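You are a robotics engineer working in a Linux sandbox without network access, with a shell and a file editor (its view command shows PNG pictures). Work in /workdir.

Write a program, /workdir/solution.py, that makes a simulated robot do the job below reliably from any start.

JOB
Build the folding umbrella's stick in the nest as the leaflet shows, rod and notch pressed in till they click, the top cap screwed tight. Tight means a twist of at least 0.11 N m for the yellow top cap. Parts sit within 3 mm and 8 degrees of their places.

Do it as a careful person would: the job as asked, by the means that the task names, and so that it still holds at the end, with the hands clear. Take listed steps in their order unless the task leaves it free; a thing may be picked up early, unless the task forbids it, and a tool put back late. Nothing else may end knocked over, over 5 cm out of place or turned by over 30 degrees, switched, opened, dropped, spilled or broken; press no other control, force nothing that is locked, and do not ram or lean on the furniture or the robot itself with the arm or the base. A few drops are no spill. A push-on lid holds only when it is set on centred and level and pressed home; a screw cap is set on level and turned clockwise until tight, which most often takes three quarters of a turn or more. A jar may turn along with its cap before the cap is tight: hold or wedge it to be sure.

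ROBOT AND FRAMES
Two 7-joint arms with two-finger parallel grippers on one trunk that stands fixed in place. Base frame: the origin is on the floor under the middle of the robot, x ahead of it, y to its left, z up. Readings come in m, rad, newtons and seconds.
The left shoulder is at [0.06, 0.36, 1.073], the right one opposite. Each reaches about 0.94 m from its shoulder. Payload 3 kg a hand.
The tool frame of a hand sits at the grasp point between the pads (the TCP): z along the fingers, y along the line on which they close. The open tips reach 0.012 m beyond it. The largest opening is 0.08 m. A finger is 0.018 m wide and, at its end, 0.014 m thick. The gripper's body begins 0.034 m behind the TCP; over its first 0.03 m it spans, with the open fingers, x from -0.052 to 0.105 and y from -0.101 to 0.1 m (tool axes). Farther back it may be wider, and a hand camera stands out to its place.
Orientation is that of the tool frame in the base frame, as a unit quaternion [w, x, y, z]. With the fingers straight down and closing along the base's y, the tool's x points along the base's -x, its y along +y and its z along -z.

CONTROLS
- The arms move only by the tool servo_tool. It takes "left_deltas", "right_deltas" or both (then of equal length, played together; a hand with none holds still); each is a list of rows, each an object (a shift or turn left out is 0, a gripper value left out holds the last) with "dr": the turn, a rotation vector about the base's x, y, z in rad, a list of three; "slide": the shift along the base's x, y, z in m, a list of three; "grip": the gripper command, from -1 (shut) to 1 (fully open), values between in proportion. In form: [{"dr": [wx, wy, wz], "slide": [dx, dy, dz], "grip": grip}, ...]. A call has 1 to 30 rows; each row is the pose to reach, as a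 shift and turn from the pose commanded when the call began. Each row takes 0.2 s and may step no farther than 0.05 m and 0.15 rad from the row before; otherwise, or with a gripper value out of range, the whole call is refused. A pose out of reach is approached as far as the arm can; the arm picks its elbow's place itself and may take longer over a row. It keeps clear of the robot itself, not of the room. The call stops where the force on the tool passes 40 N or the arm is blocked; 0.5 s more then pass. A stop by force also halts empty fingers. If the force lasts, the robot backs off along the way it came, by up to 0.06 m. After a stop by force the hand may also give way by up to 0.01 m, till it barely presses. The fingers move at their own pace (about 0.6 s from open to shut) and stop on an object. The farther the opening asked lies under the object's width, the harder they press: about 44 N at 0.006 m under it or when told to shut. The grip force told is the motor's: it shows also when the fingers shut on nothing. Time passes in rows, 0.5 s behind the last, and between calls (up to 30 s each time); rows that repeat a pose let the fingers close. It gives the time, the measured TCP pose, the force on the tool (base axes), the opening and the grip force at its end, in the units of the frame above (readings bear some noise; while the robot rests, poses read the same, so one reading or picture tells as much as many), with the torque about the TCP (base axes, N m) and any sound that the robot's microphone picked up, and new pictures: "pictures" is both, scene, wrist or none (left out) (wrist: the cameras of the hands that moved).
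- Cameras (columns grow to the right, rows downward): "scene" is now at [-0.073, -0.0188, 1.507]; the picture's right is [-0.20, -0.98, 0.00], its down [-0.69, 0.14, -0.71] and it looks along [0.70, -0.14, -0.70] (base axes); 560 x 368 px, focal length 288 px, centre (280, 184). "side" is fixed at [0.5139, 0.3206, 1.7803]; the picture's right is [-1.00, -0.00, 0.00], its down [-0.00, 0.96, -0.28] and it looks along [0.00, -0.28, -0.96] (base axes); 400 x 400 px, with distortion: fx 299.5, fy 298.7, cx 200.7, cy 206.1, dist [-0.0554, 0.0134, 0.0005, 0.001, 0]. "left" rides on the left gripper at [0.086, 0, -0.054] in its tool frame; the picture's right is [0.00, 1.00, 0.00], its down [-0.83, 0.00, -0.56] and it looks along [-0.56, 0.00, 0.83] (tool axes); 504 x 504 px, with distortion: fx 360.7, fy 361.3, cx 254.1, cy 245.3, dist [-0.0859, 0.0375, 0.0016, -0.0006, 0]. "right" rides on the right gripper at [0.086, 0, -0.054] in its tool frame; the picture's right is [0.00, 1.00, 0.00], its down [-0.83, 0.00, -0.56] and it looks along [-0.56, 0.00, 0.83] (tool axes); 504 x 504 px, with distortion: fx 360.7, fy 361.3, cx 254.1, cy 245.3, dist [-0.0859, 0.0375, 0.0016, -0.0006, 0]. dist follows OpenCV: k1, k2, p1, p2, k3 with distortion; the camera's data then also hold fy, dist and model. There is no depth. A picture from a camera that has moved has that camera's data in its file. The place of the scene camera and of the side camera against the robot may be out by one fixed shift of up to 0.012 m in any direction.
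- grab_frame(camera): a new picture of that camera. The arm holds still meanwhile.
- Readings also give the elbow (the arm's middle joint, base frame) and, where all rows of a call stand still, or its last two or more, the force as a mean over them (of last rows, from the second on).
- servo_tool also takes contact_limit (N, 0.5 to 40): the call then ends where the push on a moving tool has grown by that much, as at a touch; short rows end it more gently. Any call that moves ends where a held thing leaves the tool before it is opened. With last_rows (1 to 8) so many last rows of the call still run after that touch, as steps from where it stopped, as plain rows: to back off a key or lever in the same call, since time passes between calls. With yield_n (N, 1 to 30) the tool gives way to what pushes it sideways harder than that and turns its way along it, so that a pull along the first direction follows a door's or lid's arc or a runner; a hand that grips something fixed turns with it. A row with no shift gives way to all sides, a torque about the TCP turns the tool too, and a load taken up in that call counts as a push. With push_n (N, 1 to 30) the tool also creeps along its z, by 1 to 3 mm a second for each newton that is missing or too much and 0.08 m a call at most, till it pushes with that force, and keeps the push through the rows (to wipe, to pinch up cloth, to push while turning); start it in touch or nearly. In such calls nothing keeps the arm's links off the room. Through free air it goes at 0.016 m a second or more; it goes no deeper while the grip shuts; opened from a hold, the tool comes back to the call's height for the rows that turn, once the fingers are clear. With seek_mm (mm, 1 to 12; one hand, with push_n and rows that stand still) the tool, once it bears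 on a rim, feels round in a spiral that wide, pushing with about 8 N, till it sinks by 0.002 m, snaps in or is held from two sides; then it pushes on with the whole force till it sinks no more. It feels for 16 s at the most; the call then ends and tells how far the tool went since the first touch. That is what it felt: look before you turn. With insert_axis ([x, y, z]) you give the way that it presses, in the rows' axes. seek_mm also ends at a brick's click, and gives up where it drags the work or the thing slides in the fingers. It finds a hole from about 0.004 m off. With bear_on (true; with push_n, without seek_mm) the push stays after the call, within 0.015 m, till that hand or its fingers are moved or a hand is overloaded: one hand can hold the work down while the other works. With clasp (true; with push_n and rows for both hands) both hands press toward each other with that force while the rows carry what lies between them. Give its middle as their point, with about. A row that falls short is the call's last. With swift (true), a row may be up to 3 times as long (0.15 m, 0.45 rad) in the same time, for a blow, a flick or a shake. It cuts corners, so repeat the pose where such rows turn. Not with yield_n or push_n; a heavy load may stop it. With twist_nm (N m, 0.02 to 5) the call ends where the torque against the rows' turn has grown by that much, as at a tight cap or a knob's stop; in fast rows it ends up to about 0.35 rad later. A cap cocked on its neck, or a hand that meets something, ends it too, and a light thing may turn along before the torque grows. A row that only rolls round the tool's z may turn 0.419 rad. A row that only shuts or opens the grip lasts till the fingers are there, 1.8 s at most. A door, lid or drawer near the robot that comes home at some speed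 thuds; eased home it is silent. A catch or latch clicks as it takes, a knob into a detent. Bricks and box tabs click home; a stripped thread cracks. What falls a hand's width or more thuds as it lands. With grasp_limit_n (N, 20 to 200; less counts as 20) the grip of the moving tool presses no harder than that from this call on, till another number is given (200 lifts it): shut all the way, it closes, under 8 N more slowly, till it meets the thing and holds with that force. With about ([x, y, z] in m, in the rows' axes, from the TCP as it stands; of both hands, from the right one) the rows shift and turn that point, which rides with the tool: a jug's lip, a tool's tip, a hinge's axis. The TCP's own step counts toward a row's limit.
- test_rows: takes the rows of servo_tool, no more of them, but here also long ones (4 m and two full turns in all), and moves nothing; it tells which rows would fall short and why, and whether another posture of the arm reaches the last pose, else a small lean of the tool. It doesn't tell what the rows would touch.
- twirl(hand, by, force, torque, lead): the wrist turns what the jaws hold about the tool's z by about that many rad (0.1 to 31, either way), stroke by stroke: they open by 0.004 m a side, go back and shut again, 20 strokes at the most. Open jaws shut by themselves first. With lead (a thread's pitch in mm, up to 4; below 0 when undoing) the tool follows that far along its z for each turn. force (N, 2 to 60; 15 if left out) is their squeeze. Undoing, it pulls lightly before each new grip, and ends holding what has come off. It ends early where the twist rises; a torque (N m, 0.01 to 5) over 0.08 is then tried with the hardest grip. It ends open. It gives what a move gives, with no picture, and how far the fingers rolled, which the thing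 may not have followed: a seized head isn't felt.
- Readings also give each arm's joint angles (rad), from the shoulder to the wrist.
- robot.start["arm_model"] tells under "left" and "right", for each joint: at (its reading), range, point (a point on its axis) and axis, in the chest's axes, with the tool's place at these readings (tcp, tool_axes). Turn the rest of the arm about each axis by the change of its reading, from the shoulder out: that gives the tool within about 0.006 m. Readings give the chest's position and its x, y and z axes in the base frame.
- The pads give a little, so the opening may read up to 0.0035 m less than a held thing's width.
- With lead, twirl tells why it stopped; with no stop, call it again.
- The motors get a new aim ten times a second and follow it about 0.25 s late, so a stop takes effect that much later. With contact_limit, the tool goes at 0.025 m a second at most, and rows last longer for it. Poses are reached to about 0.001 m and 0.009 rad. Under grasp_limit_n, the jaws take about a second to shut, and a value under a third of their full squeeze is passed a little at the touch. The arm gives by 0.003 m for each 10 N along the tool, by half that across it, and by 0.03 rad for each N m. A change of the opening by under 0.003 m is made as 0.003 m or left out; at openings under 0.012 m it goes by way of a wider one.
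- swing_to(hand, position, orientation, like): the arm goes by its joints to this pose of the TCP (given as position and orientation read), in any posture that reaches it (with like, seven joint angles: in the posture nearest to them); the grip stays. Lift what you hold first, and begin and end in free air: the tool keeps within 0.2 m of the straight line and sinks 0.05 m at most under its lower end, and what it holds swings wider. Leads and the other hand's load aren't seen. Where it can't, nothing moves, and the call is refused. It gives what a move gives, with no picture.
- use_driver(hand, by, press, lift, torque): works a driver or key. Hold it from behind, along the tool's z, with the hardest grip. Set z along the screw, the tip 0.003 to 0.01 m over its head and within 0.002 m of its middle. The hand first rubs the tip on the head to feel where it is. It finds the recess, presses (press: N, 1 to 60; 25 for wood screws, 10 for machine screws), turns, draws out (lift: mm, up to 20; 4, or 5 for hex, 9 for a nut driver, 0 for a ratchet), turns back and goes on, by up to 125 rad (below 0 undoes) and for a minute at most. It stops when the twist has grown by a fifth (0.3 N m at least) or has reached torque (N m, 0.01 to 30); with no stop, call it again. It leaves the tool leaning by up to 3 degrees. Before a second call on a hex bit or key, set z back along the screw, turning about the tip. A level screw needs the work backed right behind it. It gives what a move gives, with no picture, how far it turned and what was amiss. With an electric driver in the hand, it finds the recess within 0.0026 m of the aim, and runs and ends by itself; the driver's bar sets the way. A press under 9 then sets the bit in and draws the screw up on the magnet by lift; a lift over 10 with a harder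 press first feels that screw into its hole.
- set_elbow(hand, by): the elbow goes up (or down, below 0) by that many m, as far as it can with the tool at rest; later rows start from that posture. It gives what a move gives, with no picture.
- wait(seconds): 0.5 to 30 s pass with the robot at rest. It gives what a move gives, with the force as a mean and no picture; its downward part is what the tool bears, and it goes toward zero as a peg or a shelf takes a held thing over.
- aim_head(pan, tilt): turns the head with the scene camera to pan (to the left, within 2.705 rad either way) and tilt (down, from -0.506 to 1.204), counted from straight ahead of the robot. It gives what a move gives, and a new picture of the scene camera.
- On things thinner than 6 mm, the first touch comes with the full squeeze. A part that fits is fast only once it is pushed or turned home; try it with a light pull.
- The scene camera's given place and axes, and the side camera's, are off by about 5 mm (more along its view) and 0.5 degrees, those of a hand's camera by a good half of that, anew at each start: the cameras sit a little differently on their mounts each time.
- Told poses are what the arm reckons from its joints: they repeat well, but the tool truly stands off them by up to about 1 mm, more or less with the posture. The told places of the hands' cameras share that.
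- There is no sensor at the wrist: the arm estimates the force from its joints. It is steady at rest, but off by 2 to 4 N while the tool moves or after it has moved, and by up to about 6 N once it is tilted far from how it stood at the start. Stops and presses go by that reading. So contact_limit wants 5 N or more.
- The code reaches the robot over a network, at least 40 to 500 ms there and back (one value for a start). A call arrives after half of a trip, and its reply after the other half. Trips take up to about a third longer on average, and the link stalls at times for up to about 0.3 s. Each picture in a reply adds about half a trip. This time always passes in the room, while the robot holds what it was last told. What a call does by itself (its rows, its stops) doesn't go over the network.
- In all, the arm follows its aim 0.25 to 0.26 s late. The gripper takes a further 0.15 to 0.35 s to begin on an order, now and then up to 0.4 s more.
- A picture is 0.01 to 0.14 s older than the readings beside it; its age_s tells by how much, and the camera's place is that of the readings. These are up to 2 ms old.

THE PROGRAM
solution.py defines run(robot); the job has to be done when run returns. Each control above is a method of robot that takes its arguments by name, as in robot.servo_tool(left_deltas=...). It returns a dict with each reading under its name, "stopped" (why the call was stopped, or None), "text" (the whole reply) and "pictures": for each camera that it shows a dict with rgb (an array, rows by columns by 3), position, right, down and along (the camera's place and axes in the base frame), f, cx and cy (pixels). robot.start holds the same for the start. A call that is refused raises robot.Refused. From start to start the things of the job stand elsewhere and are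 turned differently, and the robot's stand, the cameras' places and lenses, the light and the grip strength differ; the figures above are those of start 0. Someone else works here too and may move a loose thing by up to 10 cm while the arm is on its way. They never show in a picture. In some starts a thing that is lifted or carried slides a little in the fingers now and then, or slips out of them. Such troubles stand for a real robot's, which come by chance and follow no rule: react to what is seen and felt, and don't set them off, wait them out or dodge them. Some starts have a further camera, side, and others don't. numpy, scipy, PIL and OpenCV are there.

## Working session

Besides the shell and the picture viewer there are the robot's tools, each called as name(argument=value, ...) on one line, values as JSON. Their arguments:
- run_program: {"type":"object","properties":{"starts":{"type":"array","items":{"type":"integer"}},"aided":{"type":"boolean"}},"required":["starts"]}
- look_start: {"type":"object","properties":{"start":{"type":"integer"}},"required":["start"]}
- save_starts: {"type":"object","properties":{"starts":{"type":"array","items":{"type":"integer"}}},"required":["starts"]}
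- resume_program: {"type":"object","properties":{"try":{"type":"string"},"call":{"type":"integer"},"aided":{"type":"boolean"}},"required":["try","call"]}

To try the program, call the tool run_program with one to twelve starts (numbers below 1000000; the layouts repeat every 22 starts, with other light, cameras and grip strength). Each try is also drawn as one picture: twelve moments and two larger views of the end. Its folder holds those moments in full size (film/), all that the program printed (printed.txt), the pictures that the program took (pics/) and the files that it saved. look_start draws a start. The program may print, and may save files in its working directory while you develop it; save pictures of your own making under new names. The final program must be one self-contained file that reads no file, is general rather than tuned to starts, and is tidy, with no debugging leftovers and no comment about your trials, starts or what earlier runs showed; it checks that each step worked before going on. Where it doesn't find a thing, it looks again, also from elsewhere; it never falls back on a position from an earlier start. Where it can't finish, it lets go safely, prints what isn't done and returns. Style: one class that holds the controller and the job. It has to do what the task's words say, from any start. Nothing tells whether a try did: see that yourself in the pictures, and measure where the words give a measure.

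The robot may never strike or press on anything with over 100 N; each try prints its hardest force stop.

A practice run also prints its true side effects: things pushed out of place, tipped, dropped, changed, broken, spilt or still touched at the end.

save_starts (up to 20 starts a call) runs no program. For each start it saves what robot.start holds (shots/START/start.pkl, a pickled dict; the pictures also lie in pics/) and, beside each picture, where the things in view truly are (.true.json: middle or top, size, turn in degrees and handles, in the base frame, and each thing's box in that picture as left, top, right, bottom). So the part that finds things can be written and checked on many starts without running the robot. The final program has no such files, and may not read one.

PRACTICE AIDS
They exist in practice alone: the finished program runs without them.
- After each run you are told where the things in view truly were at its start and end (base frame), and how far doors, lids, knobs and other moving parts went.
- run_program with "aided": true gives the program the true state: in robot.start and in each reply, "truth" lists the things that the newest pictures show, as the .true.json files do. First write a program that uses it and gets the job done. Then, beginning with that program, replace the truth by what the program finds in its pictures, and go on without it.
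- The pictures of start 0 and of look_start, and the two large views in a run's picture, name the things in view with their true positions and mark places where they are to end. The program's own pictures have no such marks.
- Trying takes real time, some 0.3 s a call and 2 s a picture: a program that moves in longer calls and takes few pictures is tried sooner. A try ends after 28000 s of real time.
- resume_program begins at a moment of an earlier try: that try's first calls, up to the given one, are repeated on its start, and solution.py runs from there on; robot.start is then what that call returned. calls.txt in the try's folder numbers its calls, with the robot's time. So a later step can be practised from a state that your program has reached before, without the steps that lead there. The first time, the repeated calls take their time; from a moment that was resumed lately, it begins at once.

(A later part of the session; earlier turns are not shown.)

```bash
cd /workdir; sed -n 830,1230p solution.py
```

```text
        return hits / (count + doubt + 1e-9)

    def colour_map(self, views, colour, height, step, doubt=0.5):
        """A level grid over the work area, and the colour's share at its points."""
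        points = np.stack(np.meshgrid(*[np.arange(low, high, step) for low, high in WORK_AREA], [height],
                                      indexing="ij"), -1)[:, :, 0]
        return points, self.colour_share(views, colour, points, doubt).astype(np.float32)

    def blobs(self, views, name):
        """Places where the views agree on a patch of the part's colour and size, the best first.

        For a long part the patch is its top, were it standing upright.
        """
        part, step, found = PARTS[name], 0.003, []
        inner, outer = part.core / step, part.span / step
        distance = np.hypot(*np.meshgrid(*[np.arange(-int(outer + 3), int(outer + 3) + 1)] * 2))
        disc, ring = distance <= inner, (distance > outer) & (distance < outer + 3)
        lowest = SHAPES[name].height if name in LONG else min(part.core, SHAPES[name].height)
        for height in lowest + np.arange(0, 0.025, 0.006 if name in LONG else 0.012):
            points, share = self.colour_map(views, part.colour, self.bench + height, step)
            score = cv2.filter2D(share, -1, disc / disc.sum() - ring / ring.sum())
            peaks = (score == cv2.dilate(score, np.ones((9, 9)))) & (score > 0.2)
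            found += zip(score[peaks], points[peaks])
        best = []
        for score, point in sorted(found, key=lambda entry: -entry[0]):
            if all(np.linalg.norm(point - other) > 0.025 for _, other in best):
                best.append((score, point))
        return best

    def streaks(self, views, name, slope):
        """Rough poses in which a long part of about that slope would explain what is new, the best first."""
        length, radius = SHAPES[name].height, PARTS[name].width / 2
        maps = [self.colour_map(views, "new", self.bench + radius + rise, 0.004) for rise in (0.0, 0.012, 0.024)]
        seeds = np.vstack([points[share > 0.3] for points, share in maps])
        if not len(seeds):
            return []
        axes = bearing(self.random.uniform(0, 2 * np.pi, 5000), slope)
        middles = self.random.choice(seeds, len(axes)) + axes * self.random.uniform(0, length / 2, (len(axes), 1))
        along = np.append(np.linspace(-0.45, 0.45, 10) * length, [-length / 2 - 8 * MM, length / 2 + 8 * MM])
        for spread in (6 * MM, 3 * MM, 2 * MM, 1 * MM, 0.0):
            line = middles[:, None] + along[:, None] * axes[:, None]
            aside = (radius + 6 * MM) * unit(np.cross(axes, Z))[:, None]
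            on, left, right = (self.colour_share(views, "new", line + side * aside) for side in (0, 1, -1))
            score = on[:, :-2].mean(1) - 0.15 * on[:, -2:].sum(1) - 0.4 * (left + right).mean(1)
            score -= 10 * np.abs(line[:, :-2, 2].min(1) - self.bench - radius - 8 * MM).clip(10 * MM) - 0.1
            best = np.repeat(np.argsort(-score)[:60], 25)
            jitter = spread * self.random.normal(size=(2, len(best), 3))
            axes = unit(axes[best] + 2 * jitter[1] * [1, 1, 0.3] / length)
            middles, score = middles[best] + jitter[0], score[best]
        found = []
        for value, middle, axis in zip(score[::25], middles[::25], axes[::25]):
            if value > 0.12 and all(np.linalg.norm(middle - on_axis(other, 0.5)) > 0.02 for _, other in found):
                found.append((value, body(name, middle - length / 2 * axis, axis)))
        return found

    # ---------------------------------------------------------------- finding things

    def grazing_planes(self, view, name, centre):
        """Planes through the camera that touch the part's patch of colour: normals and offsets."""
        part, ahead = PARTS[name], unit(centre - view.p)
        scale = view.focal[0] / ((centre - view.p) @ view.R[:, 2])
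        patch = cv2.morphologyEx(self.mask(view, part.colour), cv2.MORPH_CLOSE, np.ones((3, 3)))
        patch = cv2.morphologyEx(patch, cv2.MORPH_OPEN, np.ones((2, 2))) * (self.unhidden(view) > 0.5)
        rows, columns = np.nonzero(patch)
        labels = cv2.connectedComponents(patch.astype(np.uint8))[1][rows, columns]
        pixels = np.column_stack([columns, rows]) - 0.5
        away = np.linalg.norm(pixels - self.project(view, centre), axis=1) / scale
        pixels = pixels[np.isin(labels, labels[away < 1.2 * part.core]) & (away < 1.25 * part.span)]
        if len(pixels) < (part.core * scale) ** 2:
            return np.zeros((0, 4))
        rays = self.rays(view, pixels)
        sideways = bearing(np.arange(24) * np.pi / 12) @ axes_along(ahead).T
        normals = unit(sideways - np.outer((sideways @ rays.T / (rays @ ahead)).max(1), ahead))
        return np.column_stack([normals, normals @ view.p - 0.3 / scale])

    def poses_within(self, name, planes, centre, count):
        """Distinct poses in which the part would touch the planes: upright, inverted and the closest."""
        form, normals = SHAPES[name], planes[:, :3]
        index = np.arange(800)
        axes = bearing(index * np.pi * (3 - np.sqrt(5)), np.arcsin(1 - 2 * index / index[-1]))
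        radii, heights = form.bands.reshape(-1, 2).T
        along = (axes @ normals.T)[:, :, None]
        reach = ((heights - form.height / 2) * along + radii * np.sqrt(1 - along ** 2)).max(2)
        wanted, middles = planes[:, 3] - reach - normals @ centre, np.zeros((len(axes), 3))
        for width in np.geomspace(4 * MM, 0.8 * MM, 6):
            weight = 1 / (1 + ((middles @ normals.T - wanted) / width) ** 2)
            normal = (normals.T * weight[:, None]) @ normals + 0.02 * np.eye(3)
            middles = rotated(np.linalg.inv(normal), (weight * wanted) @ normals)
        poses = []
        for k in [0, -1, *np.argsort(-weight.sum(1))]:
            if len(poses) < count and all(axes[k] @ other.R[:, 2] < np.cos(0.4) for other in poses):
                poses.append(body(name, centre + middles[k] - axes[k] * form.height / 2, axes[k]))
        return poses

    def end_darkness(self, views, thing):
        """How much darker the middle of the top is than the face round it, less the same for the foot."""
        evidence = 0.0
        for share, sign in ((1, 1), (0, -1)):
            ring = bearing(np.arange(12) * np.pi / 6) @ thing.R.T
            points = on_axis(thing, share) + np.vstack([2 * MM * ring, 0.5 * thing.shape.radius * ring])
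            contrasts = []
            for view in views:
                facing = sign * unit(view.p - points[0]) @ thing.R[:, 2]
                if facing > 0.3 and self.visible(view, points).all():
                    light = np.log(self.sample(view.rgb, self.project(view, points)).sum(1) + 12)
                    contrasts.append(np.median(light[12:]) - np.median(light[:12]))
            evidence += sign * (np.mean(contrasts) - 0.2) if contrasts else 0.0
        return evidence

    def recognise(self, guess, views, count=10):
        """The pose of the part near the guess which best explains the views, if any does."""
        name, centre, poses, doubt = guess.name, on_axis(guess, 0.5), [guess], (2.5 * MM, 2.5 * MM, 6 * MM, 0.05)
        if name not in LONG:
            planes = [self.grazing_planes(view, name, centre) for view in views]
            views = [view for view, own in zip(views, planes) if len(own)]
            if len(views) < 2:
                return None
            poses, doubt = self.poses_within(name, np.vstack(planes), centre, count), (1.5 * MM,) * 3 + (0.12,)

        def refined(pose):
            ways = freedom((pose.R * doubt[:3]).T, doubt[3] * pose.R.T[:2])
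            if name in LONG and abs(guess.R[2, 2]) < 0.025:
                ways *= [1, 1, 0.4, 0.25, 0.25, 1]  # it lies flat, and is not to be taken for its shadow
            pose = self.fit(pose, views, ways, 1.0, self.others(name))
            pose.worth = pose.support + 0.3 * PARTS[name].hole * np.clip(self.end_darkness(views, pose), -0.3, 0.3)
            return pose

        poses = [refined(pose) for pose in poses]
        best = max(poses, key=lambda pose: pose.worth)
        poses += [refined(best), refined(flipped(best))]
        best = max(poses, key=lambda pose: pose.worth)
        rivals = [pose.worth for pose in poses if pose.R[:, 2] @ best.R[:, 2] < 0.95]
        best.lead = 1.0 if name in REVERSIBLE else best.worth - max(rivals)
        if name in REVERSIBLE and best.R[2, 2] < 0:
            vars(best).update(vars(flipped(best)))
        return best

    def find_nest(self, views):
        """The nest, which also gives the height of the bench."""
        distance = 0.005 * np.hypot(*np.meshgrid(*[np.arange(-17, 18)] * 2))
        disc, ring = distance < 0.045, (distance > 0.072) & (distance < 0.085)
        found = []
        for height in np.arange(0.68, 0.81, 0.01):
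            points, share = self.colour_map(views, "slate", height, 0.005, 1.0)
            score = cv2.filter2D(share, -1, disc / disc.sum() - ring / ring.sum())
            found.append((score.max(), points.reshape(-1, 3)[np.argmax(score)]))
        place = max(found, key=lambda entry: entry[0])[1]
        ways = freedom(np.diag([4, 4, 10]) * MM, [0.15 * Z])
        return max((self.fit(body("nest", place, R=turn(yaw * Z)), views, ways, 1.0)
                    for yaw in np.arange(6) * np.pi / 6), key=lambda nest: nest.support)

    def find_board(self, views):
        """The parts board, from the white rosette and the black tube that stand on it."""
        found = []
        for _, rosette in self.blobs(views, "rosette")[:3]:
            axes = turn(np.outer(np.arange(0, 2 * np.pi, 0.03), Z))
            places = rosette * [1, 1, 0] + (self.bench + BOARD_TOP) * Z - axes @ (ON_BOARD["rosette"] * [1, 1, 0])
            tube = (places + axes @ ON_BOARD["black tube"])[:, None] + np.outer(spaced(0.01, 0.1, 0.01), Z)
            best = np.argmax(self.colour_share(views, "black", tube).mean(1))
            found.append(self.fit(body("board", places[best], R=axes[best]), views,
                                  freedom(3 * MM * np.eye(3), [0.04 * Z]), 1.0))
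        return max(found, key=lambda board: board.support, default=None)

    def find_leaflet(self, views):
        """The leaflet's stand, from the corner where it begins to cover the wood."""
        points, wood = self.colour_map(views, "wood", self.bench, 0.005, 0.0)
        pattern = np.zeros((49, 15))
        pattern[6:43, :6], pattern[:4, 8:], pattern[6:43, 8:] = 0.7 / (37 * 6), 0.3 / (4 * 7), -1 / (37 * 7)
        corner = points.reshape(-1, 3)[np.argmax(cv2.filter2D(wood, -1, pattern))]
        leaflet = body("leaflet", corner + 0.21 * Y)
        slides = np.diag([8, 6, 0.5]) * MM
        ways = np.vstack([freedom(slides), np.hstack([np.cross(0.06 * Z, leaflet.p - corner), 0.06 * Z])])
        return self.fit(leaflet, views, ways, 1.0)

    # ---------------------------------------------------------------- looking round

    def overview(self, stray=0.0):
        """Views of the work area from above, with the cameras up to stray from their usual places."""
        views = []
        for hand, places in OVERVIEW.items():
            self.park(OTHER[hand])
            self.set_fingers(hand, WIDE_OPEN)
            for x, y in places:
                eye = np.array([x, y, 1.14]) + self.random.uniform(-stray, stray, 3) * [1, 1, 0]
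                target = np.array([0.7, 0.85 * eye[1], 0.72])
                if self.aim_camera(hand, eye + np.outer([0, 0.04], Z - X), target, np.array([0.0, 2.0])):
                    views += self.photograph(hand)
        return views

    def overview_again(self):
        """Views from the places of the first ones."""
        views = []
        for first in self.first_views:
            self.park(OTHER[first.hand])
            self.set_fingers(first.hand, WIDE_OPEN)
            self.travel(first.hand, first.posture)
            views += self.photograph(first.hand)
        return views

    def learn_bench(self):
        """Finds the nest, the board, the leaflet, the parts and whatever else stands on the bench."""
        for hand in OTHER:
            self.glide(hand, self.pose(hand)[0] * [1, 1, 0] + (SAFE_HEIGHT + 0.1) * Z, step=0.04)
        for stray in (0.0, 0.05, 0.08):
            self.bench = SAFE_HEIGHT
            views = self.overview(stray)
            for hand in OTHER:
                own = [view for view in views if view.hand == hand]
                self.calibrate(hand, own)
                self.learn_wood(hand, own)
            self.bench = 0.7
            nest = self.find_nest(views)
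            self.bench = nest.p[2] - NEST_TOP
            board = self.find_board(views)
            if nest.support > 0.45 and board and board.support > 0.45:
                break
        else:
            self.bench = SAFE_HEIGHT
            raise RuntimeError("the nest and the board of parts were not found")
        self.bench = board.p[2] - BOARD_TOP
        nest.p[2] = self.bench + NEST_TOP
        self.bodies = {"nest": nest, "board": board, "leaflet": self.find_leaflet(views)}
        self.place_parts(views, list(PARTS))
        self.map_clutter(views)
        self.first_views = views

    def on_board(self, name):
        board = self.bodies["board"]
        return body(name, board.p + board.R @ ON_BOARD[name])

    def place_parts(self, views, names):
        """Notes roughly where these parts are."""
        for name in names:
            for thing in [self.on_board(name)] if name in ON_BOARD else self.candidates(views, name)[:1]:
                self.bodies[name] = thing

    def candidates(self, views, name, hints=()):
        """Rough poses of what may be the part, the likeliest first. Hints are poses that it may well have."""
        taken = [on_axis(thing, 0.5) for key, thing in self.bodies.items() if key != name and key in PARTS]

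        def free(thing):
            return all(np.linalg.norm(on_axis(thing, 0.5) - middle) > 0.02 for middle in taken)

        below = SHAPES[name].height * (1.0 if name in LONG else 0.5) * Z
        guesses = [(score, body(name, place - below)) for score, place in self.blobs(views, name)]
        guesses = [(score, guess) for score, guess in guesses if free(guess)]
        guesses = [(score, guess) for score, guess in guesses[:3] if score > guesses[0][0] - 0.15]
        for slope in (0.0, 0.12, 0.3, 0.55, 0.8, 1.05) if name in LONG else ():
            guesses += [(score, self.settled(guess, 10 * MM)) for score, guess in self.streaks(views, name, slope)[:2]]
        found = [(score, self.recognise(guess, views, 5)) for score, guess in guesses]
        found = [(thing.support + score * (0.4 if name in LONG else 1.0), self.settled(thing, 8 * MM))
                 for score, thing in found if thing and thing.support > 0.3 * (name in LONG)]
        for hint in hints:
            thing = self.recognise(hint, views, 5)
            found.append((0.25 + thing.support if thing else 0.0, hint))
        best = []
        for _, thing in sorted(found, key=lambda entry: -entry[0]):
            if free(thing) or any(thing is hint for hint in hints):
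                best.append(thing)
                taken.append(on_axis(thing, 0.5))
        return best

    def settled(self, thing, reach):
        """The body put down on the bench, the board or the nest, where it seems that near to resting there."""
        form, axis = thing.shape, thing.R[:, 2]
        if thing.name in LONG and abs(axis[2]) < 0.07:
            axis = unit(unit(axis * [1, 1, 0]) * form.height + (PARTS[thing.name].width / 2 - form.radius) * Z)
            vars(thing).update(vars(body(thing.name, on_axis(thing, 0.5) - form.height / 2 * axis, axis)))
        cover, ground = cover_of(thing)[:, :3], self.bench
        for plate, half in (self.bodies["board"], (0.07, 0.12)), (self.bodies["nest"], (0.04, 0.05)):
            ground = np.where(np.all(np.abs((cover - plate.p) @ plate.R)[:, :2] < half, 1), plate.p[2], ground)
        gap = np.min(cover[:, 2] - ground)
        thing.p = thing.p - gap * (-8 * MM < gap < reach) * Z
        return thing

    def map_clutter(self, views):
        """Notes where the bench is bare, and where other things may stand behind the nest."""
        step = 0.008
        ground, wood = self.colour_map(views, "wood", self.bench, step, 0.1)
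        inside = cv2.distanceTransform(np.pad(wood > 0.45, 1).astype(np.uint8), cv2.DIST_L2, 5)[1:-1, 1:-1]
        self.bare_wood = ground[inside * step > 0.04]
        ground = ground[(ground[..., 0] > self.bodies["nest"].p[0] + 0.08) & (wood < 0.3)]
        columns = ground[:, None] + np.outer(np.arange(0.002, 0.13, step), Z)
        solid = np.cumprod(self.colour_share(views, "wood", columns, 0.1) < 0.15, 1).sum(1)
        tops = columns[np.arange(len(columns)), solid - 1][solid > 0]
        for name in self.bodies.keys() & PARTS.keys():
            tops = tops[np.linalg.norm((tops - on_axis(self.bodies[name], 0.5))[:, :2], axis=1) > PARTS[name].span]
        self.clutter = np.vstack([self.clutter[:1], balls(tops, step / 2)])

    def sight_price(self, eyes, target, world):
        """From 0 to 1: how nearly the line from each eye to the target is blocked."""
        way = unit(eyes - target)
        offsets = world[:, :3] - target
        along = np.clip(way @ offsets.T, 0.03, np.linalg.norm(eyes - target, axis=1)[:, None])
        squared = np.sum(offsets ** 2, 1) - 2 * along * (way @ offsets.T) + along ** 2
        return np.clip(1 - (np.sqrt(np.maximum(squared, 0)) - world[:, 3]).min(1) / 0.012, 0, 1)

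    def close_up(self, thing, earlier):
        """A view of a part from near by: first toward an end, then from other sides than before."""
        name, centre = thing.name, on_axis(thing, 0.5)
        azimuth, elevation, distance = grid(np.arange(12) * np.pi / 6, np.radians([40, 52, 64]), [0.18, 0.25])
        ways = bearing(azimuth, elevation)
        eyes = centre + ways * distance[:, None]
        price = 10 * distance + np.abs(elevation - 0.8) + 3 * self.sight_price(eyes, centre, self.world(without=[name]))
        price += 0 if earlier else 2 * np.maximum(0, 0.65 - np.abs(ways @ thing.R[:, 2]))
        for view in earlier:
            price += 4 * np.maximum(0, 1 - angle_between(ways, view.p - centre) / 1.2)
        for hand in sorted(OTHER, key=lambda hand: -SIDE[hand] * centre[1]):
            self.park(OTHER[hand])
            if self.aim_camera(hand, eyes, centre, price):
                return self.photograph(hand)[0]
        raise RuntimeError(f"no camera gets near the {name}")

    def inspect(self, guess):
        """The exact pose of a part that is thought to lie so, or None where it isn't there."""
        name, views = guess.name, []
        while len(views) < 4:
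            views.append(self.close_up(guess, views))
            if name not in LONG and not len(self.grazing_planes(views[-1], name, on_axis(guess, 0.5))):
                return None
            thing = len(views) > 1 and self.recognise(guess, views)
            if thing and thing.support > max(0.33, self.covered_support(thing, views)):
                plain = thing.R[2, 2] > 0.98 and thing.lead > 0.1
                if plain or len(views) == 4 or (len(views) == 3 and thing.lead > 0.06):
                    return self.settled(thing, 3 * MM)
        return None

    def covered_support(self, thing, views):
        """For a tube on the stick, how well the thinner part that it would cover explains the views."""
        onto = PARTS[thing.name].onto
        if thing.name in LONG and onto in LONG and onto in self.done and self.threaded(thing):
            return self.fit(self.bodies[onto], views, freedom(1.5 * MM * np.eye(3), [0.02 * X, 0.02 * Y]), 1.0).support
        return 0.0

    def search(self, name):
        """Places where a part may be: first where it was last seen, then from new looks at the bench."""
        if name in self.bodies:
            yield self.bodies[name]
        self.bodies.pop(name, None)
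        views = self.overview_again()
        board = self.find_board(views)
        if board and board.support > 0.45:
            self.bodies["board"] = body("board", board.p * [1, 1, 0] + (self.bench + BOARD_TOP) * Z, R=board.R)
        self.place_parts(views, [other for other in PARTS if other != name and other not in self.done])
        hints = [self.seated(name)] + [self.on_board(name) for _ in ON_BOARD.keys() & {name}]
        hints += [body(name, self.mouth(name) - 8 * MM * Z)] if name == "runner" else []
        yield from self.candidates(views, name, hints)
        if name not in LONG:
            self.bodies.pop(name, None)
            yield from self.candidates(self.overview(0.08), name)

    def locate(self, name):
        """Measures where a part lies."""
        for guess in self.search(name):
            self.bodies[name] = guess
            thing = self.inspect(guess)
            if thing:
                self.bodies[name] = thing
                return
        self.bodies.pop(name, None)
        raise RuntimeError(f"the {name} was not found")

    # ---------------------------------------------------------------- choosing a grasp

    @staticmethod
    def grips(name, lean):
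        """Poses of the part in the hand with its axis leaning so from the tool's, cheapest first."""
        axis = np.array([np.sin(lean), 0, -np.cos(lean)])
        outward = np.cross(Y, axis) * -np.sign(np.round(axis[0], 3))
        grips = [Record(held=body(name, PAD_MIDDLE + out * outward - height * axis, R=axes_from(axis, Y)),
                        price=0.15 * rank + 80 * out, picks=None, stances={})
                 for rank, height in enumerate(PARTS[name].grips)
                 for out in ((0, 2.5 * MM, 4.5 * MM, 6 * MM) if outward.any() else (0,))]
        return sorted((grip for grip in grips if cover_of(grip.held)[:, 2].min() > -0.03), key=lambda grip: grip.price)

    def hand_poses(self, held, feet, axes, way_out, world):
        """Tool poses that put the held part at those poses, and the price of their narrowness.

        Poses are left out where the hand would touch something there or on its way out.
        """
        R = axes @ held.R.T
        p, way_out = feet - R @ held.p, np.broadcast_to(way_out, (len(R), 3))
        opening = PARTS[held.name].width + SPARE_OPENING
        keep, price, length = R[:, 2, 2] < 0.3, np.zeros(len(R)), np.linalg.norm(way_out[0])
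        for share in (0.0, *spaced(0.007, length, 0.02) / length):
            if keep.any():
                room = self.hand_clearance((p + share * way_out)[keep], R[keep], opening, world)
                price[keep] = np.maximum(price[keep], (1 - room / 0.008) * 1.5 * (share > 0))
                keep[keep] = room > 0
        return Record(p=p[keep], R=R[keep], price=price[keep], way_out=way_out[keep], opening=opening)

    def stances(self, hand, poses, world):
        """The arm's ways to take the tool poses, the cheapest first: its postures there and before."""
        if not len(poses.p):
            return
        there, strain = self.solve(hand, poses.p, poses.R)
        before, early_strain = self.solve(hand, poses.p + poses.way_out, poses.R, there)
        cost = np.maximum(strain, early_strain) + poses.price
        cost += 0.1 * np.linalg.norm((before - self.arms[hand].rest) * JOINT_LEVER, axis=1)
        for k in np.argsort(cost)[:np.isfinite(cost).sum()]:
            if self.clearance(hand, np.array([there[k], before[k]]), poses.opening, world).min() > 0:
```

```bash
cd /workdir; sed -n 1230,1680p solution.py
```

```text
            if self.clearance(hand, np.array([there[k], before[k]]), poses.opening, world).min() > 0:
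                yield Record(cost=cost[k], hand=hand, p=poses.p[k], R=poses.R[k], way_out=poses.way_out[k],
                             opening=poses.opening, there=there[k], before=before[k])

    def stance(self, hand, poses, world):
        return next(self.stances(hand, poses, world), Record(cost=np.inf))

    def plan(self, name, goals, steepest, step=15):
        """The cheapest way for one hand to take the part and bring it to one of the goals.

        A goal has a price, rows of poses (feet, axes) and the rise from which the hand comes down.
        The part's axis may lean from the tool's by up to steepest degrees, which are tried step by step.
        """
        thing, world = self.bodies[name], self.world(without=[name])
        either = [thing, flipped(thing)] if name in REVERSIBLE else [thing]
        rolls = turn(np.outer(np.radians(np.arange(0, 360, step)), Z))
        axes = np.vstack([axes_from(one.R[:, 2], np.cross(Z, one.R[:, 2]) + 1e-6 * Y) @ rolls for one in either])
        feet = np.repeat([one.p for one in either], len(rolls), 0)
        leans = sorted(np.radians(np.arange(-steepest, steepest + 1, step)), key=abs)
        grips, best = {lean: self.grips(name, lean) for lean in leans}, Record(cost=np.inf)
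        for goal, lean in itertools.product(goals, leans):
            price, choice = goal.price + goal.lean_price * (0.3 * bool(lean) + abs(lean)), Record(cost=np.inf)
            for grip in grips[lean]:
                if grip.price >= min(choice.cost, best.cost - price - 0.5):
                    break
                grip.picks = grip.picks or self.hand_poses(grip.held, feet, axes, APPROACH * Z, world)
                if len(grip.picks.p):
                    puts = self.hand_poses(grip.held, goal.feet, goal.axes, goal.rise * Z, world)
                    cost = grip.price + grip.picks.price.min() + puts.price.min(initial=np.inf)
                    choice = Record(cost=cost, grip=grip, puts=puts) if cost < choice.cost else choice
            for hand in OTHER if price + choice.cost < best.cost - 0.5 else ():
                grip = choice.grip
                pick = grip.stances[hand] = grip.stances.get(hand) or self.stance(hand, grip.picks, world)
                if price + grip.price + pick.cost < best.cost:
                    put = self.stance(hand, choice.puts, world)
                    cost = price + grip.price + pick.cost + put.cost
                    if cost < best.cost:
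                        best = Record(cost=cost, hand=hand, held=grip.held, pick=pick, put=put)
        return best

    def mouth(self, name):
        """The middle of the top of the part that this one goes onto."""
        return on_axis(self.bodies[PARTS[name].onto], 1)

    def seated(self, name):
        """The part in its place on the stick."""
        return body(name, self.mouth(name) * [1, 1, 0] + (self.bodies["nest"].p[2] + PARTS[name].seat) * Z)

    def threaded(self, thing):
        """Whether the part stands in or round the one that it goes onto."""
        off = thing.p - self.mouth(thing.name)
        return np.hypot(*off[:2]) < 5 * MM and off[2] < 0 and thing.R[2, 2] > 0.98

    def stick_goal(self, name):
        foot = self.mouth(name) * [1, 1, 0] + (self.bodies["nest"].p[2] + PARTS[name].let_go) * Z
        return Record(price=0.0, lean_price=1.0, feet=foot, axes=turn(np.outer(np.arange(24) * np.pi / 12, Z)),
                      rise=self.mouth(name)[2] + APPROACH - foot[2])

    def bench_goals(self, name):
        """Poses on bare wood within reach of both hands, upright or, at a price, on the side."""
        world = self.world(without=[name])
        room = (cdist(self.bare_wood, world[:, :3]) - world[:, 3]).min(1)
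        reach = cdist(self.bare_wood[:, :2], [arm.point[0][:2] for arm in self.arms.values()]).max(1)
        cost = 30 * np.maximum(0.06 - room, 0) + 15 * np.maximum(reach - 0.74, 0)
        spots = []
        for k in np.argsort(cost):
            if room[k] > 0.03 and len(spots) < 3 and all(np.linalg.norm(self.bare_wood[k] - spot) > 0.05
                                                         for _, spot in spots):
                spots.append((cost[k], self.bare_wood[k]))
        goals = []
        squat = (0, 0), (15, 1), (30, 4), (75, 6), (90, 6), (105, 7), (120, 9)
        for tilt, price in ((90, 2), (80, 4), (100, 4), (0, 4)) if name in LONG else squat:
            axes = np.vstack([turn(np.outer(np.arange(12) * np.pi / 6, Z)) @ turn(np.radians(side) * Y)
                              for side in {tilt, -tilt}])
            height = MM - (axes[:, 2] @ SHAPES[name].cover[:, :3].T).min(1)
            feet = np.outer(height, Z) - SHAPES[name].height / 2 * axes[:, :, 2] * [1, 1, 0]
            goals += [Record(price=price + extra, lean_price=0.3, feet=feet + spot, axes=axes, rise=APPROACH)
                      for extra, spot in spots]
        return sorted(goals, key=lambda goal: goal.price)

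    def choose_plan(self, name, moves_so_far):
        """A plan that takes the part to the stick or, where that is hard, to a better place first."""
        for step in (15, 5):
            direct = self.plan(name, [self.stick_goal(name)], 105, step)
            direct.to_stick = True
            if direct.cost < 4 + 3 * moves_so_far:
                return direct
            detour = self.plan(name, self.bench_goals(name), 180, step)
            detour.to_stick = False
            if min(direct.cost, detour.cost) < np.inf:
                return direct if direct.cost < detour.cost + 2 else detour
        raise RuntimeError(f"no hand can get at the {name}")

    def turning_stances(self, hand, world):
        """Ways for a hand to stand over the cap with room for a stroke, the cheapest first."""
        step = np.pi / 12
        R = axes_from(-Z, bearing(np.arange(24) * step))
        p = np.tile(self.bodies["cap"].p + CAP_GRIP * Z, (len(R), 1))
        swept, cost, stances = [self.solve(hand, p, R)[0]], 0.0, []
        before = self.solve(hand, p + APPROACH * Z, R, swept[0])[0]
        for stroke in np.arange(8) * step:
            q, strain = self.solve(hand, p, R @ turn(stroke * Z), swept[-1])
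            room = self.clearance(hand, q, TWIRL_OPENING, world)
            wrist_room = np.where(SIDE[hand] > 0, q[:, 6] - self.arms[hand].low[6], self.arms[hand].high[6] - q[:, 6])
            free = (room > 0) & (wrist_room > 0.5)
            cost = np.maximum(cost, np.where(free, strain + 3 * np.maximum(0, 1 - room / 0.01), np.inf))
            swept.append(q)
            stances += [Record(cost=cost[k] + 1.5 / stroke, hand=hand, p=p[k], R=R[k], way_out=APPROACH * Z,
                               opening=TWIRL_OPENING, stroke=stroke, before=before[k],
                               swept=[q[k] for q in swept[1:]])
                        for k in np.flatnonzero(np.isfinite(cost)) if stroke > step]
        return sorted(stances, key=lambda stance: stance.cost)

    def holding_stances(self, hand, world):
        """Ways for a hand to hold the notch's skirt from the side, camera down, the cheapest first."""
        axes, stances = turn(np.outer(np.arange(48) * np.pi / 24, Z)), []
        for short, pitch in itertools.product((0.0, 4 * MM), (0.0, 0.1, -0.1)):
            up = turn(pitch * Y) @ -X
            held = body("notch", PAD_MIDDLE + short * Z + SKIRT_GRIP * up, R=axes_from(up, Y))
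            poses = self.hand_poses(held, self.bodies["notch"].p, axes, -0.04 * axes @ held.R[2], world)
            poses.price += 250 * short + 8 * abs(pitch)
            stances += itertools.islice(self.stances(hand, poses, world), 8)
        return sorted(stances, key=lambda stance: stance.cost)

    def screw_plan(self):
        """Stances in which one hand turns the cap while the other holds the notch."""
        world, best = self.world(without=("notch", "rosette", "cap")), Record(cost=np.inf)
        for hand in OTHER:
            turners = self.turning_stances(hand, world)
            holders = self.holding_stances(OTHER[hand], world) if turners else []
            for turner in turners:
                useful = [holder for holder in holders if turner.cost + holder.cost < best.cost]
                if useful:
                    taken = np.vstack([self.arm_as_obstacle(hand, q, TWIRL_OPENING) for q in turner.swept])
                    room = self.clearance(OTHER[hand], np.array([one.there for one in useful]), TWIRL_OPENING, taken)
                    if room.max() > 0:
                        holder = useful[np.argmax(room > 0)]
                        best = Record(cost=turner.cost + holder.cost, turner=turner, holder=holder)
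        if np.isinf(best.cost):
            raise RuntimeError("the hands can't get at the notch and the cap together")
        return best

    # ---------------------------------------------------------------- handling parts

    def grips_width(self, hand, width):
        return -4 * MM < self.opening(hand) - width < 2.5 * MM

    def check_hold(self, hand):
        name = self.held[hand].name
        if not self.grips_width(hand, PARTS[name].width):
            raise RuntimeError(f"the {name} is no longer in the {hand} hand")

    def in_hand(self, hand):
        """Where the held part is."""
        return carried(self.held[hand], *self.pose(hand))

    def others(self, name):
        return [thing for key, thing in self.bodies.items() if key != name and len(thing.shape.bands)]

    def reach_for(self, name, stance):
        """Takes a last look at a part and brings the open fingers round it. Gives the TCP's place."""
        hand, thing = stance.hand, self.bodies[name]
        self.set_fingers(hand, stance.opening)
        self.travel(hand, stance.before)
        seen = self.fit(thing, self.photograph(hand), freedom(np.diag([1.5, 1.5, 0.2]) * MM), 0.0, self.others(name))
        if seen.support < 0.22:
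            raise RuntimeError(f"the {name} is no longer where it was")
        self.bodies[name], place = seen, stance.p + seen.p - thing.p
        self.glide(hand, place + 0.6 * stance.way_out, stance.R)
        # Fingertips that come down to the level on which the part lies feel for that level.
        over_ground = (place + FINGER_TIP * stance.R[:, 2])[2] - cover_of(seen)[:, 2].min()
        beyond = 2 * MM * (abs(over_ground) < 2.5 * MM and not self.threaded(seen))
        self.glide(hand, place - beyond * Z, stance.R, contact_limit=6 if beyond else 8)
        if np.linalg.norm(self.pose(hand)[0] - place + beyond * Z) > 3 * MM + beyond:
            self.shift(hand, stance.way_out)
            raise RuntimeError(f"the fingers met something on their way to the {name}")
        return place

    def pick(self, name, plan):
        """Grips the part and lifts it."""
        hand, stance = plan.hand, plan.pick
        self.park(OTHER[hand])
        self.reach_for(name, stance)
        self.set_fingers(hand, 0.0)
        if not self.grips_width(hand, PARTS[name].width):
            self.withdraw(stance)
            raise RuntimeError(f"the fingers did not close on the {name}")
        held = seen_from(self.bodies.pop(name), *self.pose(hand))
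        held = held if held.R[:, 2] @ plan.held.R[:, 2] > 0 else flipped(held)
        self.held[hand] = body(name, held.p * [1, 0, 1], R=axes_from(held.R[:, 2] * [1, 0, 1], Y))
        self.shift(hand, APPROACH * Z, step=0.01)
        self.check_hold(hand)

    def withdraw(self, stance):
        self.set_fingers(stance.hand, stance.opening)
        self.shift(stance.hand, stance.way_out)

    def let_go(self, hand):
        """Opens the fingers and draws them off upward. Gives the pose at which the part was left."""
        thing, self.held[hand] = self.in_hand(hand), None
        self.set_fingers(hand, PARTS[thing.name].width + SPARE_OPENING)
        self.shift(hand, 0.04 * Z, step=0.012)
        return thing

    def put_down(self, stance):
        """Sets the held part on the bench."""
        hand, name = stance.hand, self.held[stance.hand].name
        self.travel(hand, stance.before)
        self.glide(hand, stance.p - 0.5 * MM * Z, stance.R, step=0.005, contact_limit=6)
        self.bodies[name] = self.let_go(hand)

    def set_aside(self, hand):
        """Sets the held part down wherever there is room for it."""
        self.park(OTHER[hand])
        held, world = self.held[hand], self.world()
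        for goal in self.bench_goals(held.name):
            stance = self.stance(hand, self.hand_poses(held, goal.feet, goal.axes, goal.rise * Z, world), world)
            if stance.cost < np.inf:
                return self.put_down(stance)

    # ---------------------------------------------------------------- building the stick

    def watch(self, hand, target, postures=(), shunned=()):
        """Points this hand's camera at the target across the other's view. Gives the cameras that show it.

        It leaves room for the other arm's postures, and looks from another side than the shunned places.
        """
        holder = OTHER[hand]
        p, R = self.pose(holder)
        azimuth, elevation, distance = grid(np.arange(24) * np.pi / 12, np.radians([8, 20, 35]), [0.16, 0.21, 0.27])
        ways = bearing(azimuth, elevation)
        eyes = target + ways * distance[:, None]
        across = np.abs(unit(ways * [1, 1, 0]) @ unit((p + R @ self.arms[holder].eye - target) * [1, 1, 0] + 1e-9))
        fixed = np.vstack([self.clutter, cover_of(self.bodies["leaflet"]), self.arm_as_obstacle(holder)])
        price = 8 * distance + 3 * across ** 2 + elevation + 4 * self.sight_price(eyes, target, fixed)
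        for place in shunned:
            price += 6 * np.maximum(0, 1 - angle_between(ways * [1, 1, 0], (place - target) * [1, 1, 0]))
        self.set_fingers(hand, WIDE_OPEN)
        aimed = self.aim_camera(hand, eyes, target, price, 0.015, [self.arm_as_obstacle(holder, q) for q in postures])
        return list(OTHER) if aimed else [holder]

    def views_of_stick(self, cameras, newcomer):
        """New views, shifted so that they show what is built so far where it is known to stand."""
        views, nest = self.photograph(*cameras), self.bodies["nest"]
        stick = self.fit(body(len(self.done), nest.p, R=nest.R), views,
                         freedom(np.diag([0.5, 0.5, 0.1]) * MM, [0.006 * X, 0.006 * Y]), 1.5, [newcomer], 0.005)
        for view, offset in zip(views, stick.offsets):
            view.offset = offset
        return views

    def measure(self, hand, cameras):
        """Measures the held part and the one that it goes onto, in the same pictures. Tells whether it could."""
        views = self.views_of_stick(cameras, self.in_hand(hand))
        self.check_hold(hand)
        expected, (p, R) = self.in_hand(hand), self.pose(hand)
        onto = PARTS[expected.name].onto
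        base = self.fit(self.bodies[onto], views, freedom(np.diag([0.8, 0.8, 0.01]) * MM, [0.008 * X, 0.008 * Y]),
                        0.0, [expected, *self.others(onto)], 0.005)
        slides = freedom((R * [2 * MM, 0.3 * MM, 3 * MM]).T, [0.005 * np.cross(R[:, 1], expected.R[:, 2])])
        pivot = np.hstack([np.cross(0.06 * R[:, 1], on_axis(expected, 0.5) - p), 0.06 * R[:, 1]])
        held = None
        for slide, gain in ((0.3, 1.0), (1.0, 1.12), (3.0, 1.25)):
            seen = self.fit(expected, views, slide * np.vstack([slides, pivot]), 0.5, [base, *self.others(onto)], 0.02)
            held = seen if not held or seen.support > gain * held.support else held
        if min(base.support, held.support) > 0.15:
            self.bodies[onto], self.held[hand] = base, seen_from(held, p, R)
        return min(base.support, held.support) > 0.15

    def bring_foot(self, hand, offset, upright=False, **options):
        """Moves the held part's foot to that offset from the stick's mouth, and sets the part upright if asked."""
        held, (p, R) = self.in_hand(hand), self.pose(hand)
        spin = turn(np.cross(held.R[:, 2], Z) * upright)
        reply = self.glide(hand, self.mouth(held.name) + offset + spin @ (p - held.p), spin @ R, **options)
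        self.check_hold(hand)
        # A long part may slide along its axis unseen; by as much as it did, it touches the mouth early.
        early = self.in_hand(hand).p[2] - self.mouth(held.name)[2]
        if reply["stopped"] and held.name in LONG and early > 2 * MM:
            self.held[hand].p = self.held[hand].p - early * self.held[hand].R[:, 2]

    def line_up(self, hand, cameras):
        """Brings the held part upright and over the middle of the stick. Tells whether it got there."""
        for _ in range(4):
            if not self.measure(hand, cameras):
                return False
            held = self.in_hand(hand)
            off = held.p - self.mouth(held.name) - HOVER * Z
            if np.hypot(*off[:2]) < 1.5 * MM and abs(off[2]) < 4 * MM and angle_between(held.R[:, 2], Z) < 0.015:
                return True
            self.bring_foot(hand, HOVER * Z, True)
        return np.linalg.norm(off) < 5 * MM

    def lower(self, hand, offset):
        """Lowers the held part from that offset over the mouth, as far as it goes. Tells whether it went in."""
        for height in (7 * MM, 2.5 * MM):
            self.bring_foot(hand, offset + height * Z, contact_limit=8)
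        name = self.held[hand].name
        level = self.bodies["nest"].p[2] + PARTS[name].let_go
        beyond = 1.5 * MM * (PARTS[name].let_go == PARTS[name].seat)
        self.shift(hand, (level - beyond - self.in_hand(hand).p[2]) * Z, step=0.005, contact_limit=8)
        self.check_hold(hand)
        rim = self.mouth(name)[2]
        return rim - self.in_hand(hand).p[2] > (0.15 if name in LONG else 0.5) * (rim - level)

    def press(self, hand):
        """Pushes the held part down till it clicks, and eases off again. Tells whether it clicked."""
        idle, depth = self.force(hand)[2], 0.0
        while not self.clicked and depth < 0.03 and self.force(hand)[2] - idle < 27:
            depth += 4 * MM
            if self.shift(hand, -4 * MM * Z, step=0.002)["stopped"]:
                return self.clicked
        if depth:
            self.shift(hand, min(depth, (self.force(hand)[2] - idle) / 1600) * Z, step=0.004)
        return self.clicked

    def insert(self, stance):
        """Sets the held part onto the stick, presses it home if it is to click, and lets go."""
        hand, name, shunned = stance.hand, self.held[stance.hand].name, []
        self.travel(hand, stance.before)
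        self.bring_foot(hand, HOVER * Z, contact_limit=6)
        for attempt in range(3):
            cameras = self.watch(OTHER[hand], self.mouth(name) + HOVER / 2 * Z, [stance.there], shunned)
            shunned.append(self.pose(OTHER[hand])[0])
            around = (1 + 0.6 * attempt) * MM * bearing((np.arange(6 * bool(attempt)) + attempt / 2) * np.pi / 3)
            if self.line_up(hand, cameras) and any(self.lower(hand, offset) for offset in [np.zeros(3), *around]):
                if not PARTS[name].clicks or self.press(hand):
                    self.bodies[name] = self.let_go(hand)
                    return self.confirm(self.seated(name), cameras, 3.5 * MM)
            self.shift(hand, (self.mouth(name)[2] + HOVER - self.in_hand(hand).p[2]) * Z, step=0.01)
            self.check_hold(hand)
        raise RuntimeError(f"the {name} does not go into its place")

    def confirm(self, wanted, cameras, tolerance):
        """Checks in new pictures that a part sits on the stick, within the tolerance over the wanted height."""
        name = wanted.name
        seen = self.fit(wanted, self.views_of_stick(cameras, wanted),
                        freedom(np.diag([1, 1, 1.5]) * MM, [0.01 * X, 0.01 * Y]), 0.5, self.others(name), 0.01)
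        if seen.support < 0.2 or not -3.5 * MM < seen.p[2] - wanted.p[2] < tolerance:
            raise RuntimeError(f"the {name} does not sit in its place")
        self.bodies[name] = body(name, seen.p * [1, 1, 0] + wanted.p[2] * Z)

    def wring(self, stance):
        """Turns the cap by a stroke with a firm grip. Tells whether it withstood the twist from the outset."""
        hand = stance.hand
        self.shift(hand, opening=0.0, grasp_limit_n=CAP_SQUEEZE)
        if not self.grips_width(hand, PARTS["cap"].width):
            raise RuntimeError("the fingers did not close on the cap")
        withstood = "torque grew" in self.shift(hand, twist=-0.25 * Z, twist_nm=TIGHT)["text"]
        self.glide(hand, self.pose(hand)[0], turn(-stance.stroke * Z) @ stance.R)
        self.set_fingers(hand, stance.opening)
        return withstood

    def turn_tight(self, stance):
        """Runs the cap down its thread, then wrings it till it has withstood the twist twice running."""
        hand, place, snug, proofs = stance.hand, self.reach_for("cap", stance), False, 0
        lowest, sink = self.seated("cap").p[2] + CAP_GRIP - THREAD, PITCH * stance.stroke / (2 * np.pi)
        try:
            for _ in range(int(1.8 * THREAD / sink)):
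                if snug or place[2] < lowest + sink:
                    proofs = proofs + 1 if self.wring(stance) else 0
                else:
                    snug = self.call("twirl", hand=hand, by=stance.stroke, torque=TIGHT, lead=PITCH / MM)["stopped"]
                if proofs == 2:
                    return
                place[2] = max(place[2] - sink, lowest)
                self.glide(hand, place, stance.R)
            raise RuntimeError("the cap did not come tight")
        finally:
            self.withdraw(stance)

    def screw_cap(self):
        """Screws the cap tight while the other hand keeps the notch from turning."""
        plan = self.screw_plan()
        turner, holder = plan.turner, plan.holder
        self.park(turner.hand)
        self.reach_for("notch", holder)
        try:
            self.set_fingers(holder.hand, 0.0)
            if not self.grips_width(holder.hand, SKIRT_WIDTH):
                raise RuntimeError("the fingers did not close on the notch")
            self.turn_tight(turner)
        finally:
            self.withdraw(holder)
        tight = body("cap", self.seated("cap").p - THREAD * Z)
        self.confirm(tight, self.watch(holder.hand, tight.p), 1.2 * MM)

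    def is_on(self, name):
        """Whether the part was last seen in its place, and has clicked if it is to."""
        thing, seated = self.bodies[name], self.seated(name)
        return (self.threaded(thing) and thing.p[2] - seated.p[2] < 3 * MM and angle_between(thing.R[:, 2], Z) < 0.08
                and (self.clicked or not PARTS[name].clicks))

    def add(self, name):
        """Fetches a part and puts it on the stick, beginning anew where something goes wrong."""
        moves, self.clicked = 0, False
        for attempt in range(10):
            try:
                if attempt or name not in ON_BOARD:
                    self.locate(name)
                if self.is_on(name):
                    sunk = np.clip(self.seated(name).p[2] - self.bodies[name].p[2], 0, THREAD) * (name == "cap")
                    self.bodies[name] = body(name, self.seated(name).p - sunk * Z)
                else:
                    plan = self.choose_plan(name, moves)
                    self.pick(name, plan)
                    if not plan.to_stick:
                        self.put_down(plan.put)
                        moves += 1
                        continue
                    self.insert(plan.put)
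                return self.screw_cap() if name == "cap" else None
            except self.troubles as trouble:
                print(f"Trying again: {trouble}.")
                self.empty_hands()
        raise RuntimeError(f"the {name} could not be put on")

    def carries(self, hand):
        """Whether something hangs in the fingers, clear of the stick."""
        return self.held[hand] and self.opening(hand) > 3 * MM and not self.threaded(self.in_hand(hand))

    def empty_hands(self):
        """Sets down what is still carried, at worst on whatever is below, and opens the fingers."""
        for hand in OTHER:
            if self.carries(hand):
                with contextlib.suppress(*self.troubles):
                    self.set_aside(hand)
            if self.carries(hand):
                self.shift(hand, (self.bench - self.pose(hand)[0][2]) * Z, step=0.01, contact_limit=6)
            if self.held[hand]:
                self.let_go(hand)

    def build(self):
        """Does the job, or as much of it as can be done, and takes the hands away."""
        try:
            self.learn_bench()
            for name in PARTS:
                self.add(name)
                self.done.append(name)
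            print("The stick is built and its cap is tight.")
        except self.troubles as trouble:
            print(f"Giving up: {trouble}. Not done: {', '.join(name for name in PARTS if name not in self.done)}.")
        for hand in OTHER:
            with contextlib.suppress(*self.troubles):
                self.park(hand)


def run(robot):
    StickBuilder(robot).build()
```

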